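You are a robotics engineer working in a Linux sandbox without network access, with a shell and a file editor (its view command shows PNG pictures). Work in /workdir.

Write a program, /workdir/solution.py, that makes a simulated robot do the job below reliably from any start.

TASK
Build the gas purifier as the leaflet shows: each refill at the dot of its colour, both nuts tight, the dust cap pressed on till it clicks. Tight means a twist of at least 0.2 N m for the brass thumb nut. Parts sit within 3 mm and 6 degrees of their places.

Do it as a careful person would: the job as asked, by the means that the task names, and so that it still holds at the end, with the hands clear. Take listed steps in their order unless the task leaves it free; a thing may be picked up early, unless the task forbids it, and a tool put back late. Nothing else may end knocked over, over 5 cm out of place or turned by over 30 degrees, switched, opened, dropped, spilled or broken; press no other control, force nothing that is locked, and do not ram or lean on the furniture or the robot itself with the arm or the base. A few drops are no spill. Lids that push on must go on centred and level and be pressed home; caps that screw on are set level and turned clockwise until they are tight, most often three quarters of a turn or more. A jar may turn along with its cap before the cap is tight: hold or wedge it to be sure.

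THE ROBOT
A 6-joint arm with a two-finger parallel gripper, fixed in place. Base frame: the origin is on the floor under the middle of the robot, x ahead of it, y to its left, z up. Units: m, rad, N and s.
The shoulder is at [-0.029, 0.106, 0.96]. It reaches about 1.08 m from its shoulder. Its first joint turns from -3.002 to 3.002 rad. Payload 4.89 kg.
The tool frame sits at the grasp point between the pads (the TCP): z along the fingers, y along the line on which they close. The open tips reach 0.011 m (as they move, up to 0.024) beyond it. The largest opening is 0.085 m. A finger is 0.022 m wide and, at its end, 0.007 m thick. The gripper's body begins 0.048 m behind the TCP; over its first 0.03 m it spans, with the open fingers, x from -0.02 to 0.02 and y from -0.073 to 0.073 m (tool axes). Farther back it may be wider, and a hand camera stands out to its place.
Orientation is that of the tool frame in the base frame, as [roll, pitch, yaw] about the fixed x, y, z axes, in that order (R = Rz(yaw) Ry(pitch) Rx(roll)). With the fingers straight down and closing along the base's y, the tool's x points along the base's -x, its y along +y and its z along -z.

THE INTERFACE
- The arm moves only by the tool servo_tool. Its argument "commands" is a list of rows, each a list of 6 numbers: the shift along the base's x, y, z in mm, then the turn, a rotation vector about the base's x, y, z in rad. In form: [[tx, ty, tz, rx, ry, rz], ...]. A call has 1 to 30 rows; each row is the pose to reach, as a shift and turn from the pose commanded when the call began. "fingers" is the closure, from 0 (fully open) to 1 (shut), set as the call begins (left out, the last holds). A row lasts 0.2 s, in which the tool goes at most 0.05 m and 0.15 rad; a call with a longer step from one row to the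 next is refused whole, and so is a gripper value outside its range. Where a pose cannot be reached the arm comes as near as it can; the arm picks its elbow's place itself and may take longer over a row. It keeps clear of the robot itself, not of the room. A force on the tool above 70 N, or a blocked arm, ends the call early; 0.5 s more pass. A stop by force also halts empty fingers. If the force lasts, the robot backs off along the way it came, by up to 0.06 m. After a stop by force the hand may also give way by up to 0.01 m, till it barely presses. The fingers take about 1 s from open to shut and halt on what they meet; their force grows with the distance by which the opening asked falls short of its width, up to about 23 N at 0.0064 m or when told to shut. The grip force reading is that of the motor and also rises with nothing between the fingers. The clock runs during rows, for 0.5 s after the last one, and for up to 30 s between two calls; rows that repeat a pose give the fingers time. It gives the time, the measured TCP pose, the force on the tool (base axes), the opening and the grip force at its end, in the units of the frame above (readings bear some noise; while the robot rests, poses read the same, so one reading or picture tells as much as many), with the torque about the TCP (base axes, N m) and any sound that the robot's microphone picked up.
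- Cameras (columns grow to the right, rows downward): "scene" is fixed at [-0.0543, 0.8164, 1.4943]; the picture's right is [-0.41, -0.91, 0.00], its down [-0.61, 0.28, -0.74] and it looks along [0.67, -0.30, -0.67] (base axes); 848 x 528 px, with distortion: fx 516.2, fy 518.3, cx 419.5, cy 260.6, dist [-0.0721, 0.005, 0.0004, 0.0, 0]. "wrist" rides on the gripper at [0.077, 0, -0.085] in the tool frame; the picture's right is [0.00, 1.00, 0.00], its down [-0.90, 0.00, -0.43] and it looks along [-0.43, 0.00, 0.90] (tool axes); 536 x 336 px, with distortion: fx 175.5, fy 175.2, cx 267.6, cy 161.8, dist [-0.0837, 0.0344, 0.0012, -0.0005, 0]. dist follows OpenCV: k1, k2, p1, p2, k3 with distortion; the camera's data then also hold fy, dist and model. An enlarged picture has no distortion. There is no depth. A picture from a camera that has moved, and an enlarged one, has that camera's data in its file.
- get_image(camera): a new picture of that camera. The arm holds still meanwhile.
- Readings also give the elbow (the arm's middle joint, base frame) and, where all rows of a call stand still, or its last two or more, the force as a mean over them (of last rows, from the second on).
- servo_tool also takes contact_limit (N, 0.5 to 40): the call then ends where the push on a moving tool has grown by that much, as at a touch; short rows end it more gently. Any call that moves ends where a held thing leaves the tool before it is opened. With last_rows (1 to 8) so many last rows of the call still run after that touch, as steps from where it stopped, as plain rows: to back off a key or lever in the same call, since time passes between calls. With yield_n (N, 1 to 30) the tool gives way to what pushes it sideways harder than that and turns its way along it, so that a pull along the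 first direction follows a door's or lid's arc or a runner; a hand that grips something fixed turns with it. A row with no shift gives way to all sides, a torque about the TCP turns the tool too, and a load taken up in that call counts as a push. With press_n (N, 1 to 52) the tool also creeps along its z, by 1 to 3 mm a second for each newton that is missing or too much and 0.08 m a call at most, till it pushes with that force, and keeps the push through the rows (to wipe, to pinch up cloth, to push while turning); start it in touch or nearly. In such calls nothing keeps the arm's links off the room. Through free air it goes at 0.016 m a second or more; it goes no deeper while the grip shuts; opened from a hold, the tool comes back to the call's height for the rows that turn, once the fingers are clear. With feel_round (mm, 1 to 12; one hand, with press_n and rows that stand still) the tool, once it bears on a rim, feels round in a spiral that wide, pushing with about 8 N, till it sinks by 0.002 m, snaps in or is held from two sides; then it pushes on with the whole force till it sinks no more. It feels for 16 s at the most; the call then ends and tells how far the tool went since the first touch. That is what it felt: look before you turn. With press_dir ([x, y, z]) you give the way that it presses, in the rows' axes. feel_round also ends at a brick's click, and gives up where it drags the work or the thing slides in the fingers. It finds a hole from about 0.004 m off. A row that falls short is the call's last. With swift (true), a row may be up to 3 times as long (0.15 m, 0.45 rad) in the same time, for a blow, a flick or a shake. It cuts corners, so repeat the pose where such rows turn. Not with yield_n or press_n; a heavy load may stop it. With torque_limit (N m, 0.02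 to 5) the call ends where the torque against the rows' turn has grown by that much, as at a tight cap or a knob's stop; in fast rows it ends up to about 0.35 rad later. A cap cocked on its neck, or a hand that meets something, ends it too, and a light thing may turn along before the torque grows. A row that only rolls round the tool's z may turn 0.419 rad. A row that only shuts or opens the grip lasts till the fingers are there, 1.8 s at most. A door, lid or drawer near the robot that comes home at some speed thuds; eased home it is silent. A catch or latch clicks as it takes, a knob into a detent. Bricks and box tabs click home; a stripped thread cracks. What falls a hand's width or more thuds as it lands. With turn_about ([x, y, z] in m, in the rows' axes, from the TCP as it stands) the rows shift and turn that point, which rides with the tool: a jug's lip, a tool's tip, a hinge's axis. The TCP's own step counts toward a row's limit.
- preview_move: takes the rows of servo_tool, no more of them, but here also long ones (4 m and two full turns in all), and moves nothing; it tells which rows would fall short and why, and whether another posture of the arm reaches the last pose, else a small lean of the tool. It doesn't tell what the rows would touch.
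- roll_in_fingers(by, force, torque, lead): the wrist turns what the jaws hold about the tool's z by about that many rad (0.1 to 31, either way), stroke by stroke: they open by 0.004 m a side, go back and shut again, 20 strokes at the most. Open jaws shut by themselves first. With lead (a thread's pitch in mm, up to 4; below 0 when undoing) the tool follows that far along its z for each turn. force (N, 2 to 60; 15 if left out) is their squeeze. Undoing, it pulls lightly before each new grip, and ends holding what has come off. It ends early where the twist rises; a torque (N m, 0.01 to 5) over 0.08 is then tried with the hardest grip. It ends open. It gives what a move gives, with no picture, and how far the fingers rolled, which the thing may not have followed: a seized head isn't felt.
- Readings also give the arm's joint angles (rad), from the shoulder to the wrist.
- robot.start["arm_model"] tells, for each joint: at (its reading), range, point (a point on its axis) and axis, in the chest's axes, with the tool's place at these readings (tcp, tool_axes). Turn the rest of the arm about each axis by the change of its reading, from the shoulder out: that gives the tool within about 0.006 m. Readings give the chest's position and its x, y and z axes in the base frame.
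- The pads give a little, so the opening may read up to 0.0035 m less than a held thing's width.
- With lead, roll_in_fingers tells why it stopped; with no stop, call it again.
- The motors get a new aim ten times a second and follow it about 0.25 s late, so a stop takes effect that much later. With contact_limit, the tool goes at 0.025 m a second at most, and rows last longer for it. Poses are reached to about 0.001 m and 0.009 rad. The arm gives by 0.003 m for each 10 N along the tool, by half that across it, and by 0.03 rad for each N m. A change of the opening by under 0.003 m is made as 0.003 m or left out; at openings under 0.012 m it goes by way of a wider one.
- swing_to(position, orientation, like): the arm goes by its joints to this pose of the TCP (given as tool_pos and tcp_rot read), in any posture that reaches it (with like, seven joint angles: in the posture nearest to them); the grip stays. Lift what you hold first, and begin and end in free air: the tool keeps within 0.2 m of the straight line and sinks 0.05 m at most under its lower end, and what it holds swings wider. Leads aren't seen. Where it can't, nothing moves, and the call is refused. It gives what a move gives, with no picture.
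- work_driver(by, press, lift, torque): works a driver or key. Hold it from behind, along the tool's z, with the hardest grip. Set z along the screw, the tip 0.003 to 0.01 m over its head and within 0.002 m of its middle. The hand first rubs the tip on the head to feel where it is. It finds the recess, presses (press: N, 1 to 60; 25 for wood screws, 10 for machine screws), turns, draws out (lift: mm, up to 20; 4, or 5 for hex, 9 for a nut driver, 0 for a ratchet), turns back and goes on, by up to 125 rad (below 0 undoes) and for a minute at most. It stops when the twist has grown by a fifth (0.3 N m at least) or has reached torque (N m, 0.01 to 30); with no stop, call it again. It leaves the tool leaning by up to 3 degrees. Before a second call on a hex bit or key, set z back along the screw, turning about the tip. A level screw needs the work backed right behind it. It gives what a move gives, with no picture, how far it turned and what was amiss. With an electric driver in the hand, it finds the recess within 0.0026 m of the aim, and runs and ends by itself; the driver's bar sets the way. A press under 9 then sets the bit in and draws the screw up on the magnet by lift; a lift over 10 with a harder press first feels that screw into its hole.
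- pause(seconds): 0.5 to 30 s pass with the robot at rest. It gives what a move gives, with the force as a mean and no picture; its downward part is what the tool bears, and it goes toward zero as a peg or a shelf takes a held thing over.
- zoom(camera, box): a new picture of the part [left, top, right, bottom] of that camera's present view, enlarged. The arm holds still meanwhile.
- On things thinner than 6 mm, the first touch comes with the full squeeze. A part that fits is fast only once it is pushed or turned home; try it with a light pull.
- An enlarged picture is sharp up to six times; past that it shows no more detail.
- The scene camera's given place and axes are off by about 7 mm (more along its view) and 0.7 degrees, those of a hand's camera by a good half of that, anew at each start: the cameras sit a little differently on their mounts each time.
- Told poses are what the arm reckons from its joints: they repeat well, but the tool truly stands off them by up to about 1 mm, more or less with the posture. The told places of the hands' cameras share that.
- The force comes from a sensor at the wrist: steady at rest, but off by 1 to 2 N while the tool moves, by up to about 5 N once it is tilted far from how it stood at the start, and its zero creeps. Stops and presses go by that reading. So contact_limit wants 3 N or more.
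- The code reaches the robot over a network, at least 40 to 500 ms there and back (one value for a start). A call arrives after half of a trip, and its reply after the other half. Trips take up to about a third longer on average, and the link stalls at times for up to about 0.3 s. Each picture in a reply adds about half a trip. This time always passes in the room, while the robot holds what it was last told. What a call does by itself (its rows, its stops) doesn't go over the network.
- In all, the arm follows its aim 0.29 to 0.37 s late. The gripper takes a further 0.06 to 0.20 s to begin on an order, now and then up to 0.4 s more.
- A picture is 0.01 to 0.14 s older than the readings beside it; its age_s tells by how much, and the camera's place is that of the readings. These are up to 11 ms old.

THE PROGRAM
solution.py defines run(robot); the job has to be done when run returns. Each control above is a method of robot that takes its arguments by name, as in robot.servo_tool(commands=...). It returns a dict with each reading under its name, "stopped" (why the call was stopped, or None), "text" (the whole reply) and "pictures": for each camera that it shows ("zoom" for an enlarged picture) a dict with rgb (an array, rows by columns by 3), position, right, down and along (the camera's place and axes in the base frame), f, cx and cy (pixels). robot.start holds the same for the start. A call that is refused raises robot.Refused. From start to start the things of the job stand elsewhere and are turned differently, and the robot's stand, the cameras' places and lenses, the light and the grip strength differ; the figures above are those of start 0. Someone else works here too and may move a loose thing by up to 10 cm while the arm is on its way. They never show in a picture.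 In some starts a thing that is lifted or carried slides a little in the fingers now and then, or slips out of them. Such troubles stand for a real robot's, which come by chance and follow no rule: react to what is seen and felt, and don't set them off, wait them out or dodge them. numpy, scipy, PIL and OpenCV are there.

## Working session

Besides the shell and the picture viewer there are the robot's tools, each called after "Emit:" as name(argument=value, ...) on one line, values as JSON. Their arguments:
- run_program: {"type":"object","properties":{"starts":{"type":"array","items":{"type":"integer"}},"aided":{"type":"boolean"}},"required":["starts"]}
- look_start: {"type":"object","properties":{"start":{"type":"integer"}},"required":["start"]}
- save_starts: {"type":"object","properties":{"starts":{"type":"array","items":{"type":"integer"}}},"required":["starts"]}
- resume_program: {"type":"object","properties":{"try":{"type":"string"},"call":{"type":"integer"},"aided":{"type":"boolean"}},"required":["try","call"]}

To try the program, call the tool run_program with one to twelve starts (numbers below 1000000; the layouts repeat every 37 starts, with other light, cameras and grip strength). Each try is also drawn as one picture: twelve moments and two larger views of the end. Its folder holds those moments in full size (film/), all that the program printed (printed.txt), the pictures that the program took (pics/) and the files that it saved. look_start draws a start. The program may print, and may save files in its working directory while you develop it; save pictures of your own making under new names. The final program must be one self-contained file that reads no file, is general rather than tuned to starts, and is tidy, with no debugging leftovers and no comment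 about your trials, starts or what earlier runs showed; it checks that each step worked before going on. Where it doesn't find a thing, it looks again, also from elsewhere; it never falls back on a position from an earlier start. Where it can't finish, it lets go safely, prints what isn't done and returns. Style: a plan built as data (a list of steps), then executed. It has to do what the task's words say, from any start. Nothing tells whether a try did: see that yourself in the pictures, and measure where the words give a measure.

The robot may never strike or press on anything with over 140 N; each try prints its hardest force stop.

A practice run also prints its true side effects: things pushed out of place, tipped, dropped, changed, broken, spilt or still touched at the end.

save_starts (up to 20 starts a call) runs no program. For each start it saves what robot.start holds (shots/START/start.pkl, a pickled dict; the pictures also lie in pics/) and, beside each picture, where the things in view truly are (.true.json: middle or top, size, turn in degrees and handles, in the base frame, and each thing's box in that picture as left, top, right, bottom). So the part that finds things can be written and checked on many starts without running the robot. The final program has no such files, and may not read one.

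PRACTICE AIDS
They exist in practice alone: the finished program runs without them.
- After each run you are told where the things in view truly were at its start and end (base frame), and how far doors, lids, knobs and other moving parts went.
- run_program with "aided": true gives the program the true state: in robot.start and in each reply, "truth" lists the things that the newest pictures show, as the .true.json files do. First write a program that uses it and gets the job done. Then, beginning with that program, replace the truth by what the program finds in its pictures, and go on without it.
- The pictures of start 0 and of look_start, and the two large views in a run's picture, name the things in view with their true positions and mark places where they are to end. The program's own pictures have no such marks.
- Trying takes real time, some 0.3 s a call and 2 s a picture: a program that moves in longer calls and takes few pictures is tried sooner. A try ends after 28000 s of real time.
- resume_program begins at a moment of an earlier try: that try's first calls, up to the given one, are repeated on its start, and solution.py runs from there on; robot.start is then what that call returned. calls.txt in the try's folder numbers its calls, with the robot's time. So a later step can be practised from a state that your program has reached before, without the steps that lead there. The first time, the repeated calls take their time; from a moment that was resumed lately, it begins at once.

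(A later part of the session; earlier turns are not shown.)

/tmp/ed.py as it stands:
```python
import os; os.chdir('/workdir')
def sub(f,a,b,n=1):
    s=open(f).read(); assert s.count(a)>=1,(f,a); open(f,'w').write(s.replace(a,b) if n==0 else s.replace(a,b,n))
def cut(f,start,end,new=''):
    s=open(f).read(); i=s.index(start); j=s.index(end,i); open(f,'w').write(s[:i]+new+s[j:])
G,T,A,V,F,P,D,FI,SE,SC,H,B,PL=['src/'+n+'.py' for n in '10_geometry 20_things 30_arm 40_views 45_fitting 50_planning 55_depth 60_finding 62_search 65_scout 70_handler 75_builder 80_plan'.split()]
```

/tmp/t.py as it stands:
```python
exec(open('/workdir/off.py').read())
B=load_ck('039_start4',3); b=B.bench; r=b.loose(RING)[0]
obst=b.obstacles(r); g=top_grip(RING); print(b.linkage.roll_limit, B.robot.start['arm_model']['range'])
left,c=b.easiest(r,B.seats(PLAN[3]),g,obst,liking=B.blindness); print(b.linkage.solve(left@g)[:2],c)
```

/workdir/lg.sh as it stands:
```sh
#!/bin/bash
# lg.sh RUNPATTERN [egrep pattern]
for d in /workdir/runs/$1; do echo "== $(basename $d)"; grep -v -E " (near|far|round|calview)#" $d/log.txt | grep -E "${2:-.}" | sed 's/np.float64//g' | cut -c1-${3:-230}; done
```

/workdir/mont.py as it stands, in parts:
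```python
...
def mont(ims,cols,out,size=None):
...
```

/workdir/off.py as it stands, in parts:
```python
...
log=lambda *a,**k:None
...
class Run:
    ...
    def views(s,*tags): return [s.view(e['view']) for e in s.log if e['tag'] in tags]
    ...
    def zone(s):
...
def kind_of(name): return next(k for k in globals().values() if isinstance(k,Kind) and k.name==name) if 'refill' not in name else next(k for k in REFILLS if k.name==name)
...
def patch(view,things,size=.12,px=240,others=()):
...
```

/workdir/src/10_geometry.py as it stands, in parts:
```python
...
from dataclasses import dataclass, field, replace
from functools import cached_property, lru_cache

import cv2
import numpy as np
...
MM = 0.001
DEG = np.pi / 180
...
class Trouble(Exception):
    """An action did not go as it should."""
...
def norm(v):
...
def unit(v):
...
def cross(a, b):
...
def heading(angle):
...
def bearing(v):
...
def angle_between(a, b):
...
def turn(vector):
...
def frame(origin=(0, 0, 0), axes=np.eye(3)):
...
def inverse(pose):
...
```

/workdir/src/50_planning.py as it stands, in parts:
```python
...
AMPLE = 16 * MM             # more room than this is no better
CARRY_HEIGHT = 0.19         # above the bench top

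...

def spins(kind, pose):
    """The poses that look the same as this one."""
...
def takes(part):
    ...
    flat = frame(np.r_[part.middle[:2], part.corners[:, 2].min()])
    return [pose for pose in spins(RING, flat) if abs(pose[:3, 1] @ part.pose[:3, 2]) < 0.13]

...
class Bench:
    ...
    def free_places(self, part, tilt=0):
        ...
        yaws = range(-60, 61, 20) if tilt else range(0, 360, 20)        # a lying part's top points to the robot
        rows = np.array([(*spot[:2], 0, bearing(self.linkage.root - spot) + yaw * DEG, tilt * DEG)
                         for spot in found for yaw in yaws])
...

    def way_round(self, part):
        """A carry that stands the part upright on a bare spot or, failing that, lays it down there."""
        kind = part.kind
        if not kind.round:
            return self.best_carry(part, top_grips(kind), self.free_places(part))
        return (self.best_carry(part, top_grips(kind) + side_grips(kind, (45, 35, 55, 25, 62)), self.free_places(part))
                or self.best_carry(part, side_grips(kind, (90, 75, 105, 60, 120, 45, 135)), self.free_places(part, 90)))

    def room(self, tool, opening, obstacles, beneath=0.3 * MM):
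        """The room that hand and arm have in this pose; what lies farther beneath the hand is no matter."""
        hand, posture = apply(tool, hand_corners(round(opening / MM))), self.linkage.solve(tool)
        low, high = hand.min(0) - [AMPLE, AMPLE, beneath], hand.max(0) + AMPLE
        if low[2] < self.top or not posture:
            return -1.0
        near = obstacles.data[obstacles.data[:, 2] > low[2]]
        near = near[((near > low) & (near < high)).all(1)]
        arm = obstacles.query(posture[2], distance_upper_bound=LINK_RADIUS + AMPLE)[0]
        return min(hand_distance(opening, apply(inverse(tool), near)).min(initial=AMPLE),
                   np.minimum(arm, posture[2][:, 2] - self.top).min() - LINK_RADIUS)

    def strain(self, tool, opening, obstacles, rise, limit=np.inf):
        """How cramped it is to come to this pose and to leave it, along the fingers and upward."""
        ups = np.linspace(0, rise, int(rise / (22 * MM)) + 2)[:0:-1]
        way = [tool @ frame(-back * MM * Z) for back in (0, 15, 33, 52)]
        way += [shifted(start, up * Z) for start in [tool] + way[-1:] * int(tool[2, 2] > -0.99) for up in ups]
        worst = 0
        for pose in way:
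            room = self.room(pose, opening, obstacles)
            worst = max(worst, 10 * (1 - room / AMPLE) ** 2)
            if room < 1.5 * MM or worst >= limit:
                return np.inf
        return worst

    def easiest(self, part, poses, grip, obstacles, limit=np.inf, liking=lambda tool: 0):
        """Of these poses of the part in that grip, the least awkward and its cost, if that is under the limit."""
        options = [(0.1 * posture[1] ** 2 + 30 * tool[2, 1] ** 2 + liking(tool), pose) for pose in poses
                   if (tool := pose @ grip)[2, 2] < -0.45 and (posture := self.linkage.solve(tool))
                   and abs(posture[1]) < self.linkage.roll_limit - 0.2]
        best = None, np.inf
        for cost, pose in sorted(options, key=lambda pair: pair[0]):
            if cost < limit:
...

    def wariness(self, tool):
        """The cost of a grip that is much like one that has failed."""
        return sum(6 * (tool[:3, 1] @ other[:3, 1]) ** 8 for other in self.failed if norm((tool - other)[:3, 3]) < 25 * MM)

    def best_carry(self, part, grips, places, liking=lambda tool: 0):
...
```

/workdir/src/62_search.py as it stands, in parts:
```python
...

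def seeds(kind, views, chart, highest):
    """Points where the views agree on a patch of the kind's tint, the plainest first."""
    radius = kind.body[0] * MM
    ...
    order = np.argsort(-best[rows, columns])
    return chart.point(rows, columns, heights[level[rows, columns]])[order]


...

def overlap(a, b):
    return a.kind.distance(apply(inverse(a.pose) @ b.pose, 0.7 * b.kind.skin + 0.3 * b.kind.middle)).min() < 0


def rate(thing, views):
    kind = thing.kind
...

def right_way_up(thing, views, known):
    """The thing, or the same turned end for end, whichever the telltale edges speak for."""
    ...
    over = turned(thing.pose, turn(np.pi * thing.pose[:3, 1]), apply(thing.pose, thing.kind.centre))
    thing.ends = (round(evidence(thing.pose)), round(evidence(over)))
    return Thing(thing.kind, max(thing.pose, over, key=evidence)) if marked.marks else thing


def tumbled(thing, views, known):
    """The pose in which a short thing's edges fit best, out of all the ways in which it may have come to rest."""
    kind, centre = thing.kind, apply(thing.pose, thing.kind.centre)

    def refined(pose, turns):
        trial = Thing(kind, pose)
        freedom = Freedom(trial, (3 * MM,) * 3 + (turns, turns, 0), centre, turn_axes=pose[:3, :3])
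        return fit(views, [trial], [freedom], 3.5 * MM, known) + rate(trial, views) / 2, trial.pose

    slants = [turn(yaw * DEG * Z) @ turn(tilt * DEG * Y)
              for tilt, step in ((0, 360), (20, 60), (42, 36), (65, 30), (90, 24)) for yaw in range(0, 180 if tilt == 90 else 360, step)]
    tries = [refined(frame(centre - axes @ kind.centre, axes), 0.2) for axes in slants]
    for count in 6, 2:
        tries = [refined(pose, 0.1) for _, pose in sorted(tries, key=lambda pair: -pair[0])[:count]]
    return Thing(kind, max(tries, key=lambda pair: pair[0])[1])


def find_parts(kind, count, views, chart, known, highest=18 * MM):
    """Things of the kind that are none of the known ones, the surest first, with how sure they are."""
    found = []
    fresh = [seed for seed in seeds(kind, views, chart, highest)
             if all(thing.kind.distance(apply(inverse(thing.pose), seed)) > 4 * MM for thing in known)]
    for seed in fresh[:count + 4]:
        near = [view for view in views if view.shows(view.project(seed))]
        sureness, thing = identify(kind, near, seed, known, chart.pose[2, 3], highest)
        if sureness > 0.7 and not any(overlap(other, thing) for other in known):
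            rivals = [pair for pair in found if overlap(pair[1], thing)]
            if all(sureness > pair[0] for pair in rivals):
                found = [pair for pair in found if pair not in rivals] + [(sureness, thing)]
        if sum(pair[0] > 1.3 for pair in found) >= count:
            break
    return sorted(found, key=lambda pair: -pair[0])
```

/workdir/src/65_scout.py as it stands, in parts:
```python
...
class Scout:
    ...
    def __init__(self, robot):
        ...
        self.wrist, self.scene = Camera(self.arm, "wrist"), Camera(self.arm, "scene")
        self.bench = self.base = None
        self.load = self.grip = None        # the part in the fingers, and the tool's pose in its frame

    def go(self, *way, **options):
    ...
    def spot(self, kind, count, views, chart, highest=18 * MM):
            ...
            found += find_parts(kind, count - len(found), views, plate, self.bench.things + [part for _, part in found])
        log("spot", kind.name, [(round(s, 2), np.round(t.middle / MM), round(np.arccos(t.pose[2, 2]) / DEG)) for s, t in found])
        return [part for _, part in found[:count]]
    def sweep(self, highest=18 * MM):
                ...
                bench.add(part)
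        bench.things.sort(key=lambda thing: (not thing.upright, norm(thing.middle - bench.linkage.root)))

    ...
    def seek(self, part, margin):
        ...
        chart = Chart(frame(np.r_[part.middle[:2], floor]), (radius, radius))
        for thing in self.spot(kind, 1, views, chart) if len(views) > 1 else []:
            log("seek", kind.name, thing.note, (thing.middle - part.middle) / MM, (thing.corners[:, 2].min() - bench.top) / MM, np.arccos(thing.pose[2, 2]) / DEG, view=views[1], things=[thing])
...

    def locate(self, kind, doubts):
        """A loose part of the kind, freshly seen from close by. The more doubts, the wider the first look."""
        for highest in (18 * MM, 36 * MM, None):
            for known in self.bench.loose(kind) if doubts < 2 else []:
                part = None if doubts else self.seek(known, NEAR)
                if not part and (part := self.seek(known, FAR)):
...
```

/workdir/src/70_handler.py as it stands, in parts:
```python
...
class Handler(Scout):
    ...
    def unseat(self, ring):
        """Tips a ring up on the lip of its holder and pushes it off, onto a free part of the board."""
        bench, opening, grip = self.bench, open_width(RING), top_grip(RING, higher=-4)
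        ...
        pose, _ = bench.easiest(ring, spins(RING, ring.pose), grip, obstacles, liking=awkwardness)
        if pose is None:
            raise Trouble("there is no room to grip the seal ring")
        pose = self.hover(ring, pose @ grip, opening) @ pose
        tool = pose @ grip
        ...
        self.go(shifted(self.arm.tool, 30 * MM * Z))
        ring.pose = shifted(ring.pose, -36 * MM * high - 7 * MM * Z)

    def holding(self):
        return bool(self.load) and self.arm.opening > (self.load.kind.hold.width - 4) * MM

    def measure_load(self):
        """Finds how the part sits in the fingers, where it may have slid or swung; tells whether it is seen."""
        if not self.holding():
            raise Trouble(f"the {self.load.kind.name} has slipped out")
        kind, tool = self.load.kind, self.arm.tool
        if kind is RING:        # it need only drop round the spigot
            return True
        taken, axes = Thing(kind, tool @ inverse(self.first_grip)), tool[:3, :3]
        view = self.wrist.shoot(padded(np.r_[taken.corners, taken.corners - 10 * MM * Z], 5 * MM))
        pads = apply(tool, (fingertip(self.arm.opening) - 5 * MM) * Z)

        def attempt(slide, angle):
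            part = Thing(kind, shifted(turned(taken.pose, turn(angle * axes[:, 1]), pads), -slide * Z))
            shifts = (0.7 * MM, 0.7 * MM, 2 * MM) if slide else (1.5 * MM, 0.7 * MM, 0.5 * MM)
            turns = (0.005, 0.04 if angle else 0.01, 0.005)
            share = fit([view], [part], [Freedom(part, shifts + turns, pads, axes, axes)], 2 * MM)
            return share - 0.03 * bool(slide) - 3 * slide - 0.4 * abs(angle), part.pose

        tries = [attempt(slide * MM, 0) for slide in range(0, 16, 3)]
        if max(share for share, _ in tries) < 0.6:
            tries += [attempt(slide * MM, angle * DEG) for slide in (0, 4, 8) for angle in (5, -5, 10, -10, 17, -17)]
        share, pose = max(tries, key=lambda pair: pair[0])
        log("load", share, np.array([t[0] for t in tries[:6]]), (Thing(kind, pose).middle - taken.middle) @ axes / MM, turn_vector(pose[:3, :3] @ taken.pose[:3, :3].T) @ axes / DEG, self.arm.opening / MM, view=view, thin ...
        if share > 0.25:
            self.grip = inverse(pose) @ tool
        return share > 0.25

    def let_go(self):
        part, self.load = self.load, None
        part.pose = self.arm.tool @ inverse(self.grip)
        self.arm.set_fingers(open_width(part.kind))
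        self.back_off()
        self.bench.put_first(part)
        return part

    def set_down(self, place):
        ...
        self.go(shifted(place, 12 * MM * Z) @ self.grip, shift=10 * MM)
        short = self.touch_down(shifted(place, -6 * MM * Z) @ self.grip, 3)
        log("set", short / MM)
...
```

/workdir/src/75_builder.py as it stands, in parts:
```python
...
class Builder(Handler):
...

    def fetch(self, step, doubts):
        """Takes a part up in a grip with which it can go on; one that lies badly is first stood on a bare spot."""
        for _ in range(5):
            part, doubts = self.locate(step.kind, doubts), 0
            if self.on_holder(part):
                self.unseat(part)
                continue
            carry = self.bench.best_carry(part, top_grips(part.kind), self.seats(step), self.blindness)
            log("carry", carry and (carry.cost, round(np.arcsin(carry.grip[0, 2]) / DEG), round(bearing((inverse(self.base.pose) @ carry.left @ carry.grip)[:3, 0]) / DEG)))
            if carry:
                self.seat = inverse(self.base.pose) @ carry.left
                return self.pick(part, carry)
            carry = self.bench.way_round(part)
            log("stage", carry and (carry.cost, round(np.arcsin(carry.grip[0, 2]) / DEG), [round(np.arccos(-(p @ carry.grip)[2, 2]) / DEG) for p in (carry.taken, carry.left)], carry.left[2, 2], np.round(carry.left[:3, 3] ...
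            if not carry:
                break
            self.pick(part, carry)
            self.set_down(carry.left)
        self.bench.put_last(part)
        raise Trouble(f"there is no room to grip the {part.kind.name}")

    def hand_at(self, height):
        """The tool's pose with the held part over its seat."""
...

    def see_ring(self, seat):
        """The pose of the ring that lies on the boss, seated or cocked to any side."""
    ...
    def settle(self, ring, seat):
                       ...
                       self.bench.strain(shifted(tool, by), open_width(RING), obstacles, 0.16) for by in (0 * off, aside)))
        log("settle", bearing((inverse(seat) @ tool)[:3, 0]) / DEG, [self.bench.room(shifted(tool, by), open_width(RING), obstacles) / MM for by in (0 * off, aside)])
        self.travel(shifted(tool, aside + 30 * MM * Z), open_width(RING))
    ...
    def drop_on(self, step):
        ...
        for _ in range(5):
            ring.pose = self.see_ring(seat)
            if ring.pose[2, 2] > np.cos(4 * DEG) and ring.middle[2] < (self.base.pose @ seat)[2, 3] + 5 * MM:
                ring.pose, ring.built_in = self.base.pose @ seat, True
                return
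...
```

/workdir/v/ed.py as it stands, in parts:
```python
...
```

View /workdir/v/a.png

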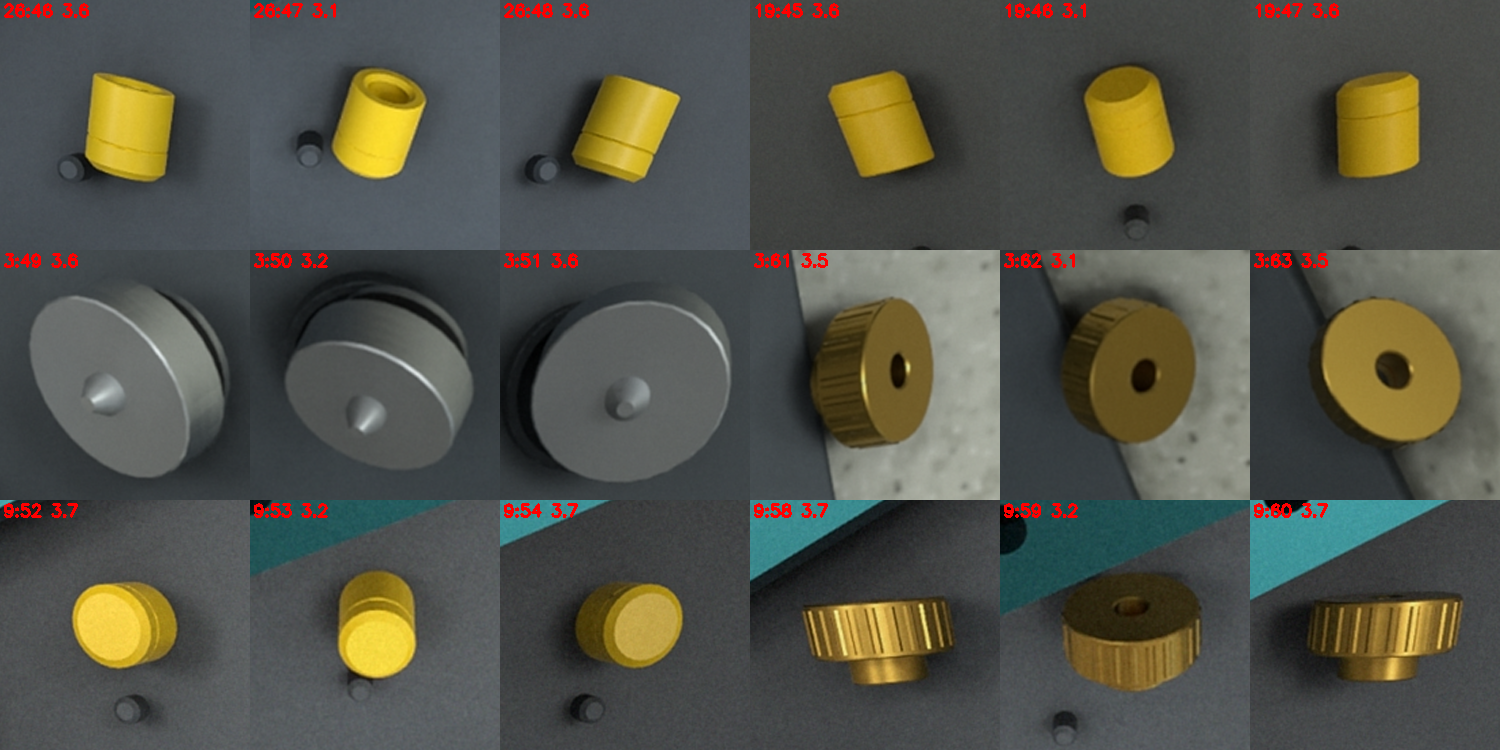

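```bash
cd /workdir && cat > /tmp/e.py <<'EOF'
exec(open('/workdir/v/ed.py').read())
sub(SE,"    thing.ends = (round(evidence(thing.pose)), round(evidence(over)))\n","    thing.ends = marked.marks and (round(evidence(thing.pose)), round(evidence(over)))\n")
EOF
python3 /tmp/e.py; cat > v/two.sh <<'EOF'
#!/bin/bash
# two.sh script "args A" "args B" [cols]
cd /workdir; rm -f /tmp/ims*.pkl
(OMP_NUM_THREADS=1 timeout 550 python3 $1 $2 > /tmp/o1 2>&1 & OMP_NUM_THREADS=1 timeout 550 python3 $1 $3 > /tmp/o2 2>&1; wait); cat /tmp/o1 /tmp/o2 | sed 's/np.float64//g'
python3 -c "
import pickle,glob
from mont import mont
L=[i for f in sorted(glob.glob('/tmp/ims*.pkl')) for i in pickle.load(open(f,'rb'))]
if L: mont(L,${4:-7},'v/a.png')"
EOF
chmod +x v/two.sh; v/two.sh v/t.py "3 19" "9 26"
```

```text
3 45 frit old 1.36 ((0.87), 0.52, True) 90 | new 58 0.65 0.9 () -> 58 low 6.4 [347. 548. 770.] 0.7 3.8s
3 48 frit old 1.58 ((0.94), 0.68, True) 0 | new 2 0.67 0.9 () -> 2 low -0.7 [433. 464. 755.] 0.5 4.7s
3 51 sleeve head old 1.15 ((0.74), 0.7, False) 27 | new 27 0.71 0.6 (37, -63) -> 27 low 7.7 [733. 293. 777.] 0.9 3.2s
3 54 sleeve head old 1.18 ((0.69), 0.74, False) 30 | new 30 0.74 0.59 (30, -70) -> 30 low 7.7 [784. 239. 777.] 1.0 4.1s
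3 57 dust cap old 1.53 ((0.84), 0.71, True) 0 | new 1 0.72 0.82 (26, -60) -> 1 low 8.4 [721. 191. 767.] 0.9 2.9s
3 60 thumb nut old 1.20 ((0.71), 0.52, True) 0 | new 7 0.66 0.67 (5, -79) -> 7 low 7.9 [783. 139. 766.] 0.8 3.2s
3 63 thumb nut old 1.65 ((1.0), 0.8, False) 140 | new 41 0.75 1.0 (4, -55) -> 41 low -1.4 [631. 269. 760.] 1.0 3.7s
19 44 frit old 1.51 ((0.94), 0.56, True) 90 | new 89 0.73 0.91 () -> 89 low -0.4 [372. 446. 761.] 0.5 3.1s
19 47 dust cap old 1.63 ((0.98), 0.65, True) 90 | new 95 0.6 0.97 (-8, 28) -> 85 low 7.2 [787. 183. 765.] 0.9 2.9s
19 50 thumb nut old 1.49 ((0.94), 0.57, True) 0 | new 8 0.84 0.92 (5, -79) -> 8 low 8.1 [855. 140. 765.] 0.8 3.7s
9 45 frit old 1.48 ((0.93), 0.6, True) 0 | new 35 0.8 0.86 () -> 35 low 7.7 [387. 721. 769.] 0.7 3.2s
9 48 sleeve head old 0.98 ((0.92), 0.24, False) 125 | new 26 0.71 0.69 (38, -62) -> 26 low 8.4 [771. 392. 778.] 1.0 5.2s
9 51 sleeve head old 0.99 ((0.69), 0.33, True) 0 | new 11 0.84 0.66 (23, -64) -> 11 low 9.0 [824. 343. 776.] 1.0 3.7s
9 54 dust cap old 1.74 ((0.81), 0.96, True) 0 | new 0 0.99 0.78 (35, -52) -> 0 low 8.6 [761. 294. 767.] 0.2 2.9s
9 57 thumb nut old 1.65 ((0.85), 0.81, True) 0 | new 2 0.83 0.84 (5, -78) -> 2 low -0.3 [603. 373. 758.] 0.2 4.0s
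9 60 thumb nut old 1.51 ((0.93), 0.64, True) 90 | new 91 0.65 0.85 (-44, -10) -> 89 low 7.8 [799. 248. 772.] 1.0 3.5s
26 45 frit old 1.66 ((0.95), 0.76, True) 0 | new 1 0.8 0.9 () -> 1 low 7.3 [324. 607. 762.] 0.2 3.2s
26 48 dust cap old 1.62 ((0.93), 0.7, True) 90 | new 89 0.72 0.92 (33, -22) -> 89 low 7.4 [694. 236. 765.] 0.8 3.0s
26 51 thumb nut old 1.88 ((0.99), 0.92, True) 0 | new 1 0.92 0.96 (5, -79) -> 1 low 8.3 [654. 279. 765.] 0.2 3.3s
26 54 thumb nut old 1.82 ((1.0), 0.84, True) 0 | new 0 0.85 0.98 (5, -79) -> 0 low 8.1 [760. 173. 765.] 0.1 3.8s
```

View /workdir/v/a.png

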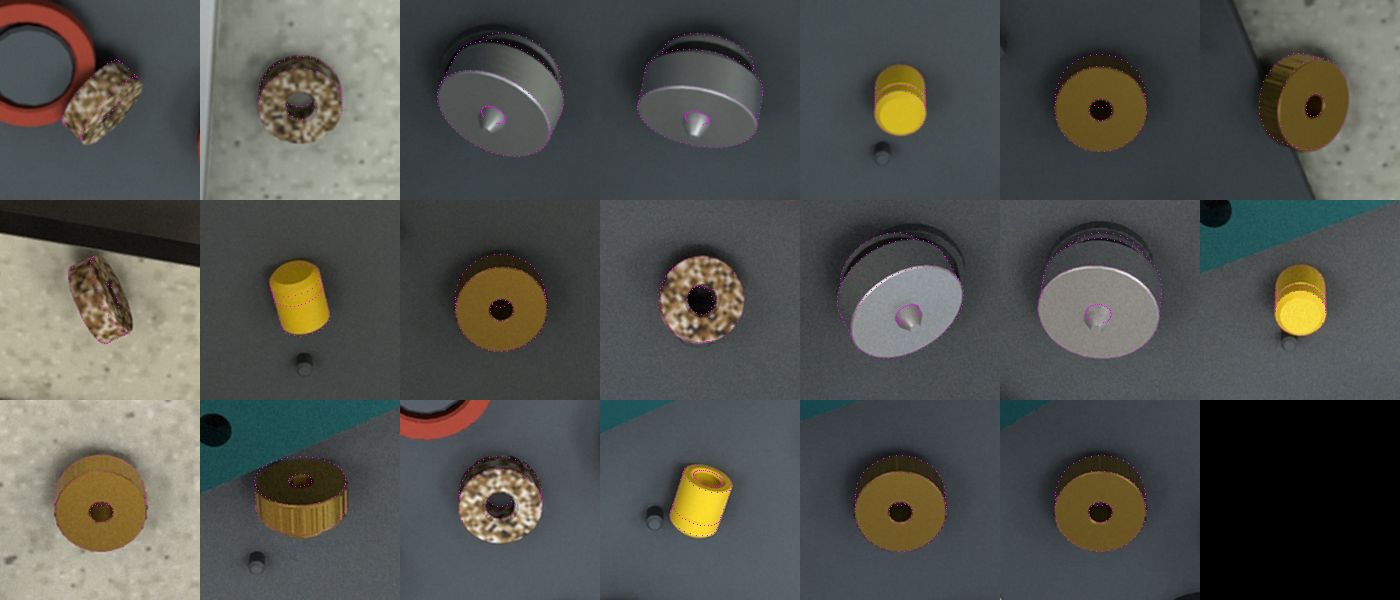

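```bash
cd /workdir && cat > v/t.py <<'EOF'
import os; os.chdir('/workdir')
exec(open('off.py').read())
R=Run('046_start3'); top=R.base.pose[2,3]-.001
vs=R.views('near','far')[14:]
e=[e for e in R.log if e['tag']=='odd'][0]; allk=[Thing(kind_of(nm),q) for nm,q in e['all']]
known=[t for t in allk if t.kind in (BASE,BAR,RING,CAP,NUT)]
chart=Chart(frame(np.r_[R.base.middle[:2],top],R.zone[:3,:3]),(0.62,0.33))
for s in seeds(FRIT,vs,chart,.018)[:8]:
    near=[v for v in vs if v.shows(v.project(s))]
    su,t=identify(FRIT,near,s,known,top,.018)
    print(np.round(s/MM),min(k.kind.distance(apply(inverse(k.pose),s)) for k in known)/MM,su,t and (t.note,np.round(t.middle/MM),[k.kind.name for k in known if overlap(k,t)]))
EOF
timeout 300 python3 v/t.py | sed 's/np.float64//g'; ./lg.sh '047_start22' 'TROUBLE|seek|stage|STEP' 170 | grep -A3 TROUBLE
```

```text
[432. 463. 755.] 25.243796274573764 1.6688017007534879 (((0.95), 0.73, True), array([433., 463., 754.]), [])
[310. 687. 767.] 49.427527589672295 1.7360672242229445 (((0.97), 0.77, True), array([310., 686., 768.]), [])
[348. 549. 767.] 5.499039666579754 1.3546946364288672 (((0.86), 0.52, True), array([349., 547., 768.]), ['seal ring'])
[622. 275. 755.] 4.969682363940476 0.0 None
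[615. 574. 767.] 9.309125696745822 0.40330807437349747 (((0.28), 0.29, False), array([613., 571., 770.]), [])
[798. 136. 767.] 2.8261420924756955 0.47823939666063997 (((0.31), 0.37, True), array([793., 137., 767.]), ['thumb nut'])
 461.4 TROUBLE stopped in row 1: the held thing left the tool; the commanded pose is now the measured one
 523.6 seek#106 frit ((0.92), 0.75, True) [0.27 0.84 -0.60] 13.08 0.00
 554.0 STEP 7 blue refill at its dot call 351
 560.2 seek#114 blue refill ((0.92), 0.68, True) [0.19 1.32 0.43] -0.94 90.00
--
 566.5 TROUBLE the blue refill is not where it was seen
 578.2 seek#118 blue refill ((0.86), 0.66, True) [35.69 -80.38 -0.01] -0.95 90.00
 585.4 seek#121 blue refill ((0.93), 0.67, True) [-0.04 0.14 0.13] -0.82 90.00
 585.4 stage ((0.9267624483204121), -55, [35, 55], (1.0000000000000002), array([761.,  88., 750.]))
--
1035.2 TROUBLE stopped in row 9: the held thing left the tool; the commanded pose is now the measured one
1082.8 seek#218 sleeve head ((0.89), 0.67, True) [-0.00 0.48 -0.05] 9.21 0.00
1112.4 STEP 16 clamp bar over the studs call 703
1118.9 seek#226 clamp bar ((0.96), 0.71, False) [-0.39 -0.05 0.47] 1.77 7.66
--
1428.8 TROUBLE stopped in row 4: the held thing left the tool; the commanded pose is now the measured one
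1476.8 seek#263 thumb nut ((0.99), 0.85, False) [0.28 0.95 0.14] 8.24 7.11
1684.3 STEP 19 first thumb nut still tight call 854
```

```bash
cd /workdir && grep -h " ring#" runs/04[2-7]_*/log.txt | awk '{print $3, $(NF-1)}' | awk '$2<4{print $1}' | sort -n | tr '\n' ' '; echo; grep -h " ring#" runs/04[2-7]_*/log.txt | awk '{print $3, $(NF-1)}' | awk '$2>=4{print $1"@"$2}' | sort -n | tr '\n' ' '; echo; grep -h -E " seek#.* (seal ring|dust cap|thumb nut|frit|sleeve head)" runs/04[47]_*/log.txt | sed 's/np.float64//g' | awk '{k=$3; for(i=3;i<=NF;i++) if($i ~ /True|False/) {print k, $(i-1), $i}}' | sort | uniq -c | awk '{printf "%s %s%s x%s; ", $2,$3,$4,$1}'; echo; ./lg.sh '04[47]_*' ' down ' | awk '{printf "%s ", $3}'
```

```text
1.18 1.23 1.72 1.73 1.73 1.74 1.74 1.75 1.76 1.76 1.76 1.77 1.77 1.77 1.77 1.78 1.78 1.78 1.79 1.79 1.79 1.80 1.80 1.80 1.80 1.80 1.80 1.80 1.81 1.82 1.88 1.98 1.98 
1.60@23.03 1.61@21.37 1.67@27.11 1.67@27.86 1.69@26.17 1.70@17.91 1.71@25.41 1.71@26.86 1.71@27.34 1.72@26.98 1.72@27.43 1.74@26.22 1.74@26.95 1.74@27.11 1.74@28.12 1.75@27.24 1.76@26.92 1.77@18.12 1.77@27.04 1.78@25.48 1.78@26.78 1.78@27.36 1.79@26.98 1.80@21.92 1.80@26.16 1.83@25.95 1.83@26.45 1.83@26.95 1.85@15.55 1.85@24.76 1.86@24.38 1.98@23.32 
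dust 0.71,True) x1; dust 0.75,True) x1; dust 0.76,True) x1; dust 0.86,True) x1; dust 0.89,True) x1; dust 0.96,True) x1; dust 0.97,True) x1; dust 0.98,True) x2; dust 0.99,True) x1; frit 0.62,True) x1; frit 0.63,True) x1; frit 0.65,True) x3; frit 0.69,True) x1; frit 0.7,True) x1; frit 0.71,True) x1; frit 0.72,True) x1; frit 0.73,True) x1; frit 0.75,True) x2; frit 0.76,True) x2; frit 0.77,True) x2; frit 0.78,True) x1; frit 0.8,True) x3; frit 0.81,True) x3; frit 0.82,True) x1; frit 0.87,True) x1; seal 0.66,False) x1; seal 0.67,True) x1; seal 0.68,True) x1; seal 0.69,False) x1; seal 0.69,True) x1; seal 0.7,False) x2; seal 0.7,True) x2; seal 0.71,False) x1; seal 0.71,True) x1; seal 0.72,False) x1; seal 0.72,True) x2; seal 0.73,True) x2; seal 0.74,False) x2; seal 0.74,True) x3; seal 0.75,False) x1; seal 0.75,True) x3; seal 0.76,False) x2; seal 0.76,True) x3; seal 0.77,False) x2; seal 0.77,True) x4; seal 0.78,False) x1; seal 0.78,True) x4; seal 0.79,True) x2; seal 0.8,True) x2; seal 0.81,False) x1; seal 0.81,True) x6; seal 0.82,False) x4; seal 0.82,True) x1; seal 0.83,False) x3; seal 0.83,True) x1; seal 0.84,True) x1; seal 0.85,False) x1; seal 0.85,True) x1; seal 0.86,True) x2; seal 0.88,True) x1; seal 0.92,False) x1; seal 0.92,True) x1; sleeve 0.65,True) x1; sleeve 0.67,True) x3; sleeve 0.7,True) x1; sleeve 0.71,True) x1; sleeve 0.72,True) x1; sleeve 0.73,True) x4; sleeve 0.76,True) x1; sleeve 0.77,True) x1; sleeve 0.8,True) x2; sleeve 0.81,True) x1; sleeve 0.84,True) x1; sleeve 0.85,True) x2; thumb 0.58,True) x1; thumb 0.64,True) x1; thumb 0.72,True) x1; thumb 0.76,True) x1; thumb 0.77,True) x1; thumb 0.82,True) x1; thumb 0.83,True) x1; thumb 0.85,False) x1; thumb 0.87,True) x2; thumb 0.91,True) x1; thumb 0.92,True) x1; thumb 0.93,True) x1; 
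 0.00 0.00 0.00 0.00 0.00 0.00 0.00 0.00 0.00 0.00 0.00 0.00 0.00  0.49 0.00 0.00 0.00 0.00 0.00 0.00 0.00 0.00 0.00 0.00 0.00 0.00 0.00 0.00 0.00 0.00 0.00 0.00 0.00 0.00 0.00 0.00  0.00 0.00 0.00 0.00 0.00 0.00 0.00 0.00 0.00 0.00 0.00 0.00 0.00 0.00 0.00 0.00 0.00 0.00 0.00 0.00 0.00 0.00 0.00 0.00 0.00 0.00 0.00 0.00 0.00  0.00 0.00 0.00 0.00 0.00 0.00 0.00 0.00 0.00 0.00 0.00 0.00 0.00 0.00 0.00 0.00 0.00 0.00 0.00 0.00 0.00 0.00 0.00  0.00 3.85 3.87 3.89 0.00 0.00 0.00 0.00 0.00 0.00 0.00 0.00 0.00 0.00 0.00 0.00 0.00 0.00 0.00 0.00 0.00 0.00 0.00 0.00 0.00  0.00 4.50 4.16 4.48 0.00 0.00 0.00 0.00 0.00 0.00 0.00 0.00 0.00 0.00 0.00 0.00 0.00 0.00 0.00 0.00 0.00 0.00 0.00 0.00 0.00  0.00 4.73 5.34 6.84 0.00 0.00 0.00  0.00 4.50 4.58 5.24 0.00 0.00 0.00 0.00 0.00 0.00 0.00 0.00 0.00 0.00 0.00 0.00 0.00 0.00 0.00 0.00 0.00 
```

```bash
cd /workdir && cat > /tmp/e.py <<'EOF'
exec(open('/workdir/v/ed.py').read())
# ---- search
cut(SE,"def right_way_up(","def find_parts(",'''def tumbled(thing, views, known):
    """A short thing in the pose that its edges fit best, of all in which it may have come to rest, and how sure that is."""
    kind, centre = thing.kind, apply(thing.pose, thing.kind.centre)

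    def refined(pose, turns):
        trial = Thing(kind, pose)
        freedom = Freedom(trial, (3 * MM,) * 3 + (turns, turns, 0), centre, turn_axes=pose[:3, :3])
        return fit(views, [trial], [freedom], 3.5 * MM, known) + rate(trial, views) / 2 + 0.05 * (not turns), trial.pose

    slants = [turn(yaw * DEG * Z) @ turn(tilt * DEG * Y) for tilt, step in ((0, 360), (20, 60), (42, 36), (65, 30), (90, 24))
              for yaw in range(0, 180 if tilt == 90 else 360, step)]
    poses = [frame(centre - axes @ kind.centre, axes) for axes in slants]
    level, tries = refined(poses[0], 0), [refined(thing.pose, 0.1)]
    if level[0] < max(tries[0][0], 1.15):
        tries += [refined(pose, 0.2) for pose in poses]
        for count in 6, 2:
            tries = [refined(pose, 0.1) for _, pose in sorted(tries, key=lambda pair: -pair[0])[:count]]
    sureness, pose = max(level, *tries, key=lambda pair: pair[0])
    return sureness, Thing(kind, right_way_up(kind, pose, views, known) if kind.telltales else pose)


def right_way_up(kind, pose, views, known):
    """The pose, or the same turned end for end, whichever the telltale edges speak for."""
    marked = replace(kind, drawn=[], marks=kind.telltales)

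    def evidence(trial):
        found = [edges for view in views if (edges := find_edges(view, Thing(marked, trial), 1 * MM, known))]
        return 5 * trial[2, 2] + sum(np.sum(edges.weights * (np.abs(edges.misses()) < 2) - 0.4) for edges in found)

    over = turned(pose, turn(np.pi * pose[:3, 1]), apply(pose, kind.centre))
    log("ends", evidence(pose), evidence(over))
    return max(pose, over, key=evidence)


''')
sub(SE,'''def overlap(a, b):
    return a.kind.distance(apply(inverse(a.pose) @ b.pose, 0.7 * b.kind.skin + 0.3 * b.kind.middle)).min() < 0
''','''def overlap(a, b):
    """Whether the core of b lies partly within a."""
    core = b.kind.middle + (0.35 if b.kind.short else 0.7) * (b.kind.skin - b.kind.middle)
    return a.kind.distance(apply(inverse(a.pose) @ b.pose, core)).min() < 0
''')
sub(SE,'''def seeds(kind, views, chart, highest):
    """Points where the views agree on a patch of the kind's tint, the plainest first."""''','''def seeds(kind, views, chart, known, highest):
    """Points apart from the known things where the views agree on a patch of the kind's tint, the plainest first."""''')
sub(SE,'''    return chart.point(rows, columns, heights[level[rows, columns]])[order]
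''','''    return [seed for seed in chart.point(rows, columns, heights[level[rows, columns]])[order]
            if all(thing.kind.distance(apply(inverse(thing.pose), seed)) > 3 * MM for thing in known)]
''')
cut(SE,"    fresh = [seed for","        near = [view",'''    for seed in seeds(kind, views, chart, known, highest)[:count + 4]:
''')
# ---- scout
sub(SC,'''        self.bench = self.base = None
''','''        self.bench = self.base = None
        self.hunches = []                   # where parts that the last sweep has missed may be
''')
sub(SC,'''        bench.things.sort(key=lambda thing: (not''','''        self.hunches = [Thing(kind, frame(seed - kind.centre)) for kind, count in STOCK
                        if sum(thing.kind is kind for thing in bench.things) < count
                        for seed in seeds(kind, views, chart, bench.things, highest)[:3]]
        bench.things.sort(key=lambda thing: (not''')
cut(SC,"        for thing in self.spot(kind, 1, views, chart) if","    def locate(",'''        if len(views) < 2:
            return None
        found = self.spot(kind, 1, views, chart)
        if kind.short and margin == NEAR:
            sureness, thing = tumbled((found or [part])[0], views, bench.things)
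            log("tumbled", sureness)
            found = [thing] if sureness > 0.8 and not any(overlap(other, thing) for other in bench.things) else []
        for thing in found:
            log("seek", kind.name, getattr(thing, "note", ""), (thing.middle - part.middle) / MM, (thing.corners[:, 2].min() - bench.top) / MM, np.arccos(np.clip(thing.pose[2, 2], -1, 1)) / DEG, view=views[1], things=[thing])
            bench.add(thing)
            bench.put_first(thing)
            return thing
        log("seek", kind.name, "not found")
        return None

''')
sub(SC,'''            for known in self.bench.loose(kind) if doubts < 2 else []:
''','''            for known in self.bench.loose(kind) + [t for t in self.hunches if t.kind is kind] if doubts < 2 else []:
''')
sub(SC,'round(np.arccos(t.pose[2, 2]) / DEG)) for s, t','round(np.arccos(np.clip(t.pose[2, 2], -1, 1)) / DEG)) for s, t')
# ---- planning
sub(P,'''def spins(kind, pose):''','''def slant_grips(kind, tilts):
    """Grips on a short part in which the pads cover enough of its length, each with its cost; the first tilt is the best."""
    spine, tip, found = np.linspace(*kind.body[1:], 11)[:, None] * MM * Z, fingertip(kind.hold.width * MM), []
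    for tilt, side, aside, bite in product(tilts, (-1, 1), (0, 4, -4, 8, -8), (0, 2, 4, 7)):
        axes = turn(side * tilt * DEG * Y) @ axes_from(X, -Z)
        grip = frame(kind.centre - axes @ (aside * MM * X + (tip - bite * MM) * Z), axes)
        local = apply(inverse(grip), spine)
        covered = np.mean((np.abs(local[:, 0]) < 10 * MM) & (local[:, 2] < tip - 1.5 * MM))
        if covered > 0.4:
            found.append((grip, abs(tilt - tilts[0]) / 15 + 6 * (1 - covered) + abs(aside) / 8 + (7 - bite) / 7))
    return found


def spins(kind, pose):''')
sub(G,"from functools import cached_property, lru_cache\n","from functools import cached_property, lru_cache\nfrom itertools import product\n")
sub(P,'''    return [pose for pose in spins(RING, flat) if abs(pose[:3, 1] @ part.pose[:3, 2]) < 0.13]''','''    return [pose for pose in spins(RING, flat) if part.upright and abs(pose[:3, 1] @ part.pose[:3, 2]) < 0.13]''')
sub(P,'''        rows = np.array([(*spot[:2], 0, bearing''','''        rows = np.array([(*spot[:2], FALL * kind.short, bearing''')
sub(P,'''CARRY_HEIGHT = 0.19 ''','''FALL = 8 * MM               # a short part may be let go so high, where the fingers reach below it
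CARRY_HEIGHT = 0.19 ''')
cut(P,"    def way_round(self, part):","    def room(self",'''    def way_round(self, part):
        """A carry that stands the part upright on a bare spot or, failing that, lays it down there."""
        kind, across = part.kind, slant_grips if part.kind.short else side_grips
        if kind is RING or not kind.round:
            return self.best_carry(part, top_grips(kind), self.free_places(part))
        return (self.best_carry(part, top_grips(kind) + across(kind, (45, 35, 55, 25, 62)), self.free_places(part))
                or self.best_carry(part, across(kind, (90, 75, 105, 60, 120, 45, 135)), self.free_places(part, 90)))

    def best_shove(self, part):
        """The shut hand's pose behind a short part, and the push that takes the part to a level and roomy spot."""
        kind, obstacles, skin = part.kind, self.obstacles(part), apply(part.pose, part.kind.skin)
        radius, low, best, limit = (kind.body[0] + 3) * MM, skin[:, 2].min(), None, np.inf
        plan = KDTree(obstacles.data[:, :2])
        for angle, length in product(range(0, 360, 15), (0.02, 0.035, 0.055)):
            way = heading(angle * DEG)
            if not part.upright and abs(way @ unit(part.pose[:3, 2] * [1, 1, 0])) < 0.7:     # it would roll
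                continue
            ahead = part.middle + (length + radius * (not part.upright)) * way
            beneath = obstacles.data[plan.query_ball_point(ahead[:2], radius), 2]
            floor = beneath.max(initial=self.top - 1 * MM) + 1 * MM
            filled = min(len(beneath) * (5 * MM) ** 2 / (np.pi * radius ** 2), 1)
            if floor > low + 3 * MM:
                continue
            room = max(self.room(frame(np.r_[ahead[:2], floor + 1 * MM], turn(yaw * DEG * Z)) @ top_grip(kind),
                                 open_width(kind), obstacles) for yaw in range(0, 360, 30))
            if room < 3 * MM:
                continue
            depth = skin @ way - (skin @ way).min()
            tips = part.middle + ((skin @ way).min() - part.middle @ way - 16 * MM) * way
            tips[2] = skin[depth < 6 * MM, 2].mean() - 1 * MM + fingertip(0)
            for yaw in 90, -90, 0, 180:
                tool, stroke = frame(tips, axes_from(heading((angle + yaw) * DEG), -Z)), (length + 7 * MM) * way
                cost = 10 * (1 - room / AMPLE) ** 2 + 80 * filled * (1 - filled) + 60 * length + (yaw % 180 == 0)
                for share in 0, 0.5, 1:
                    if cost < limit:
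                        cost += self.strain(shifted(tool, share * stroke), 0, obstacles, 0.12) / 3
                if cost < limit:
                    best, limit = (tool, stroke), cost
        log("shove", limit)
        return best

''')
sub(P,'''    def wariness(self, tool):
        """The cost of a grip that is much like one that has failed."""
        return sum(6 * (tool[:3, 1] @ other[:3, 1]) ** 8 for other in self.failed if norm((tool - other)[:3, 3]) < 25 * MM)
''','''    def failures(self, point):
        """The grips that have failed about that point."""
        return [tool for tool in self.failed if norm((tool[:3, 3] - point)[:2]) < 25 * MM]

    def wariness(self, tool):
        """The cost of a grip that is much like one that has failed."""
        return sum(6 * (tool[:3, 1] @ other[:3, 1]) ** 8 for other in self.failures(tool[:3, 3]))
''')
# ---- handler
sub(H,'''        """Tips a ring up on the lip of its holder and pushes it off, onto a free part of the board."""''','''        """Tips a ring up on its holder's lip and pushes it off onto the board; tells whether there was room."""''')
sub(H,'''        if pose is None:
            raise Trouble("there is no room to grip the seal ring")
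''','''        if pose is None:
            return False
''')
sub(H,'''-36 * MM * high - 7 * MM * Z)
''','''-36 * MM * high - 7 * MM * Z)
        return True

    def shove(self, part):
        """Pushes a short part along or over with the shut fingers; tells whether there was a way to."""
        found = part.kind.short and self.bench.best_shove(part)
        if not found:
            return False
        tool, stroke = found
        tool = self.hover(part, tool, 0) @ tool
        short = self.touch_down(shifted(tool, -3 * MM * Z), 3)
        log("shoving", short / MM, stroke / MM)
        if short > 7 * MM:
            raise Trouble(f"the fingers met something beside the {part.kind.name}")
        tool = shifted(tool, max(short - 1.5 * MM, 0) * Z)
        self.arm.move(tool)
        self.arm.move(shifted(tool, stroke), shift=4 * MM, contact_limit=4)
        part.pose = shifted(part.pose, (self.arm.tool - tool)[:3, 3] - 7 * MM * unit(stroke))
        log("shoved", (self.arm.tool - tool)[:3, 3] / MM, self.arm.force)
        self.go(shifted(self.arm.tool, 40 * MM * Z - 5 * MM * unit(stroke)))
        return True

    def restage(self, part):
        """Moves a part to a bare spot, upright if it can be; tells whether there was a way to."""
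        carry = self.bench.way_round(part)
        log("stage", carry and (carry.cost, round(np.arctan2(carry.grip[0, 2], -carry.grip[2, 2]) / DEG), [round(angle_between(-Z, (p @ carry.grip)[:3, 2]) / DEG) for p in (carry.taken, carry.left)], carry.left[2, 2], np.round(carry.left[:3, 3] / MM), apply(inverse(carry.grip), part.kind.centre) / MM))
        if carry:
            self.pick(part, carry)
            self.set_down(carry.left)
        return bool(carry)

    def make_room(self, part):
        """Moves the loose part that stands most in the way of this one; tells whether there was any."""
        def gap(other):
            return other.kind.distance(apply(inverse(other.pose), part.middle + np.outer([0, 0.03, 0.06], Z))).min()

        others = [other for other in self.bench.things if other is not part and not other.built_in
                  and other.kind is not RING and gap(other) < 70 * MM]
        for other in sorted(others, key=gap)[:2]:
            other = self.seek(other, NEAR)
            moved = other and self.restage(other)
            self.bench.put_first(part)
            if moved:
                return True
        return False
''')
sub(H,"self.touch_down(shifted(place, -6 * MM * Z) @ self.grip, 3)","self.touch_down(shifted(place, -(FALL + 6 * MM) * Z) @ self.grip, 3)")
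# ---- builder
cut(B,"    def fetch(self, step, doubts):","    def hand_at(",'''    def fetch(self, step, doubts):
        """Takes a part up in a grip with which it can go on; one that lies badly is first moved till it lies well."""
        for _ in range(7):
            part, doubts = self.locate(step.kind, doubts), 0
            if self.on_holder(part):
                remedies = self.unseat, self.make_room
            elif len(self.bench.failures(part.middle)) > 1 and self.shove(part):
                continue
            elif carry := self.bench.best_carry(part, top_grips(part.kind), self.seats(step), self.blindness):
                log("carry", carry.cost, round(np.arcsin(carry.grip[0, 2]) / DEG), round(bearing((inverse(self.base.pose) @ carry.left @ carry.grip)[:3, 0]) / DEG))
                self.seat = inverse(self.base.pose) @ carry.left
                return self.pick(part, carry)
            else:
                remedies = self.restage, self.shove, self.make_room
            if not any(remedy(part) for remedy in remedies):
                break
        self.bench.put_last(part)
        raise Trouble(f"there is no room to grip the {part.kind.name}")

''')
cut(B,"    def see_ring(self, seat):",'        log("settle"','''    def see_ring(self, ring, seat):
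        """Takes up how the ring lies on the boss, cocked to any side or level at any height; tells whether it is seated."""
        self.see_base()
        seat = self.base.pose @ seat
        view, middle = self.wrist.shoot(padded(apply(seat, RING.corners), 18 * MM)), apply(seat, RING.middle)

        def attempt(tilt, high, up):
            seen = Thing(RING, shifted(turned(seat, turn(tilt * cross(high, Z)), middle), up * Z - 9 * MM * np.sin(tilt) * high))
            spread = ((3 * MM, 3 * MM, 1 * MM, 0.1, 0.1, 0) if tilt else
                      (0.5 * MM, 0.5 * MM, 2 * MM, 0.1, 0.1, 0) if up else (0.5 * MM,) * 3 + (0.02, 0.02, 0))
            shares = [fit([view], [seen], [Freedom(seen, spread, seen.middle)], (3 if up else 1.5) * MM, [self.base])
                      for _ in range(2)]
            return shares[-1] + rate(seen, [view]) + 0.03 * (not up), seen.pose

        tries = [attempt(0, X, up * MM) for up in (0, 5, 10)]
        tries += [attempt(22 * DEG, heading(angle * DEG), 7.5 * MM) for angle in range(0, 360, 45)]
        sureness, pose = max(tries, key=lambda pair: pair[0])
        log("ring", sureness, (apply(inverse(seat) @ pose, RING.middle) - RING.middle) / MM, angle_between(Z, pose[:3, 2]) / DEG, bearing(-(inverse(view.tool) @ pose)[:3, 2]) / DEG, view=view, things=[Thing(RING, pose)])
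        if sureness < 0.9:
            raise Trouble("the seal ring has not landed on its boss")
        ring.pose = pose
        return sureness > 1.45 and pose[2, 2] > np.cos(4 * DEG) and ring.middle[2] < middle[2] + 2 * MM

    def settle(self, ring, seat):
        """Draws a cocked ring to the middle of its boss, and pushes it down."""
        seat, obstacles = self.base.pose @ seat, self.bench.obstacles(ring)
        off = (ring.middle - seat[:3, 3]) * [1, 1, 0]

        def cost(option):
            tool, aside = option
            return (self.blindness(tool) + angle_between(tool[:3, 0], self.arm.tool[:3, 0]) / 2 - norm(aside) / MM
                    + sum(self.bench.strain(shifted(tool, by), open_width(RING), obstacles, 0.16) for by in (0 * off, aside)))

        tool, aside = min(((pose @ top_grip(RING), off * min(1, most * MM / norm(off)))
                           for pose in spins(RING, seat)[:36] for most in (7, 3, 0)), key=cost)
        if cost((tool, aside)) == np.inf:
            raise Trouble("there is no room for the hand at the seal ring")
''')
cut(B,"            ring.pose = self.see_ring(seat)","                ring.pose, ring.built_in",'''            if self.see_ring(ring, seat):
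''')
sub(B,"        for _ in range(5):\n            if self.see_ring","        for _ in range(7):\n            if self.see_ring")
EOF
python3 /tmp/e.py; cat > v/t.py <<'EOF'
import os; os.chdir('/workdir')
exec(open('off.py').read())
ims=[]
for d in sys.argv[1:]:
  for dd in sorted(glob.glob('runs/'+d)):
    R=Run(dd[5:]); last=None
    for e in R.log:
        if e['tag']=='base': last=e
        if e['tag']=='ring':
            b=Builder.__new__(Builder); b.base=Thing(BASE,last['things'][0][1]); b.see_base=lambda:True; v=R.view(e['view'])
            class W: shoot=lambda s,p:v
            b.wrist=W(); old=Thing(RING,e['things'][0][1]); x=min(COLUMNS,key=lambda x:abs(apply(inverse(b.base.pose),old.middle)[0]/MM-x))
            out=[]; log=lambda tag,*a,**k: out.extend(a)
            ring=Thing(RING,old.pose); ok=b.see_ring(ring,frame(np.array([x,ROW,26.5])*MM))
            ot=angle_between(Z,old.pose[:3,2])/DEG
            if (ot<4)!=ok or out[0]<1.6: print(dd[5:],e['view'],'old tilt %.0f'%ot,'new',ok,'%.2f'%out[0],np.round(out[1],1),'%.0f'%out[2]); ims.append(patch(v,[ring],.08,300))
            else: print('ok' if ok else 'c','%.1f'%out[1][2],end='; ')
pickle.dump(ims,open(f'/tmp/ims{os.getpid()}.pkl','wb'))
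EOF
v/two.sh v/t.py "042_* 047_start4 047_start14" "044_* 047_start2?" 4
```

```text
c 5.7; ok -0.7; c 7.8; ok -0.9; c 7.1; ok -0.8; ok -0.8; c 6.9; ok -0.8; c 6.4; ok -0.5; ok -0.7; c 6.8; 042_start2 54 old tilt 0 new False 1.47 [-0.1 -0.1  3.1] 7
c 6.3; ok -0.8; c 6.8; ok -0.8; c 6.3; ok -0.8; c 7.0; ok -0.7; c 6.8; ok -0.8; c 6.9; ok -0.7; c 7.0; ok -0.7; c 6.2; ok -0.8; c 6.2; ok -0.7; c 6.8; ok -0.9; c 6.2; ok -0.9; c 6.6; ok -0.8; c 6.7; ok -0.9; c 7.0; ok -0.7; c 6.2; ok -0.8; c 5.7; ok -0.8; ok -0.7; c 6.2; ok -0.7; c 7.8; ok -1.0; c 7.1; ok -0.7; c 6.2; ok -0.9; c 6.4; ok -0.9; c 6.5; c 7.3; c 6.7; 047_start24 47 old tilt 0 new False 1.46 [ 0.2 -0.1  2.8] 7
c 6.2; ok -1.0; c 6.6; ok -0.8; 
```

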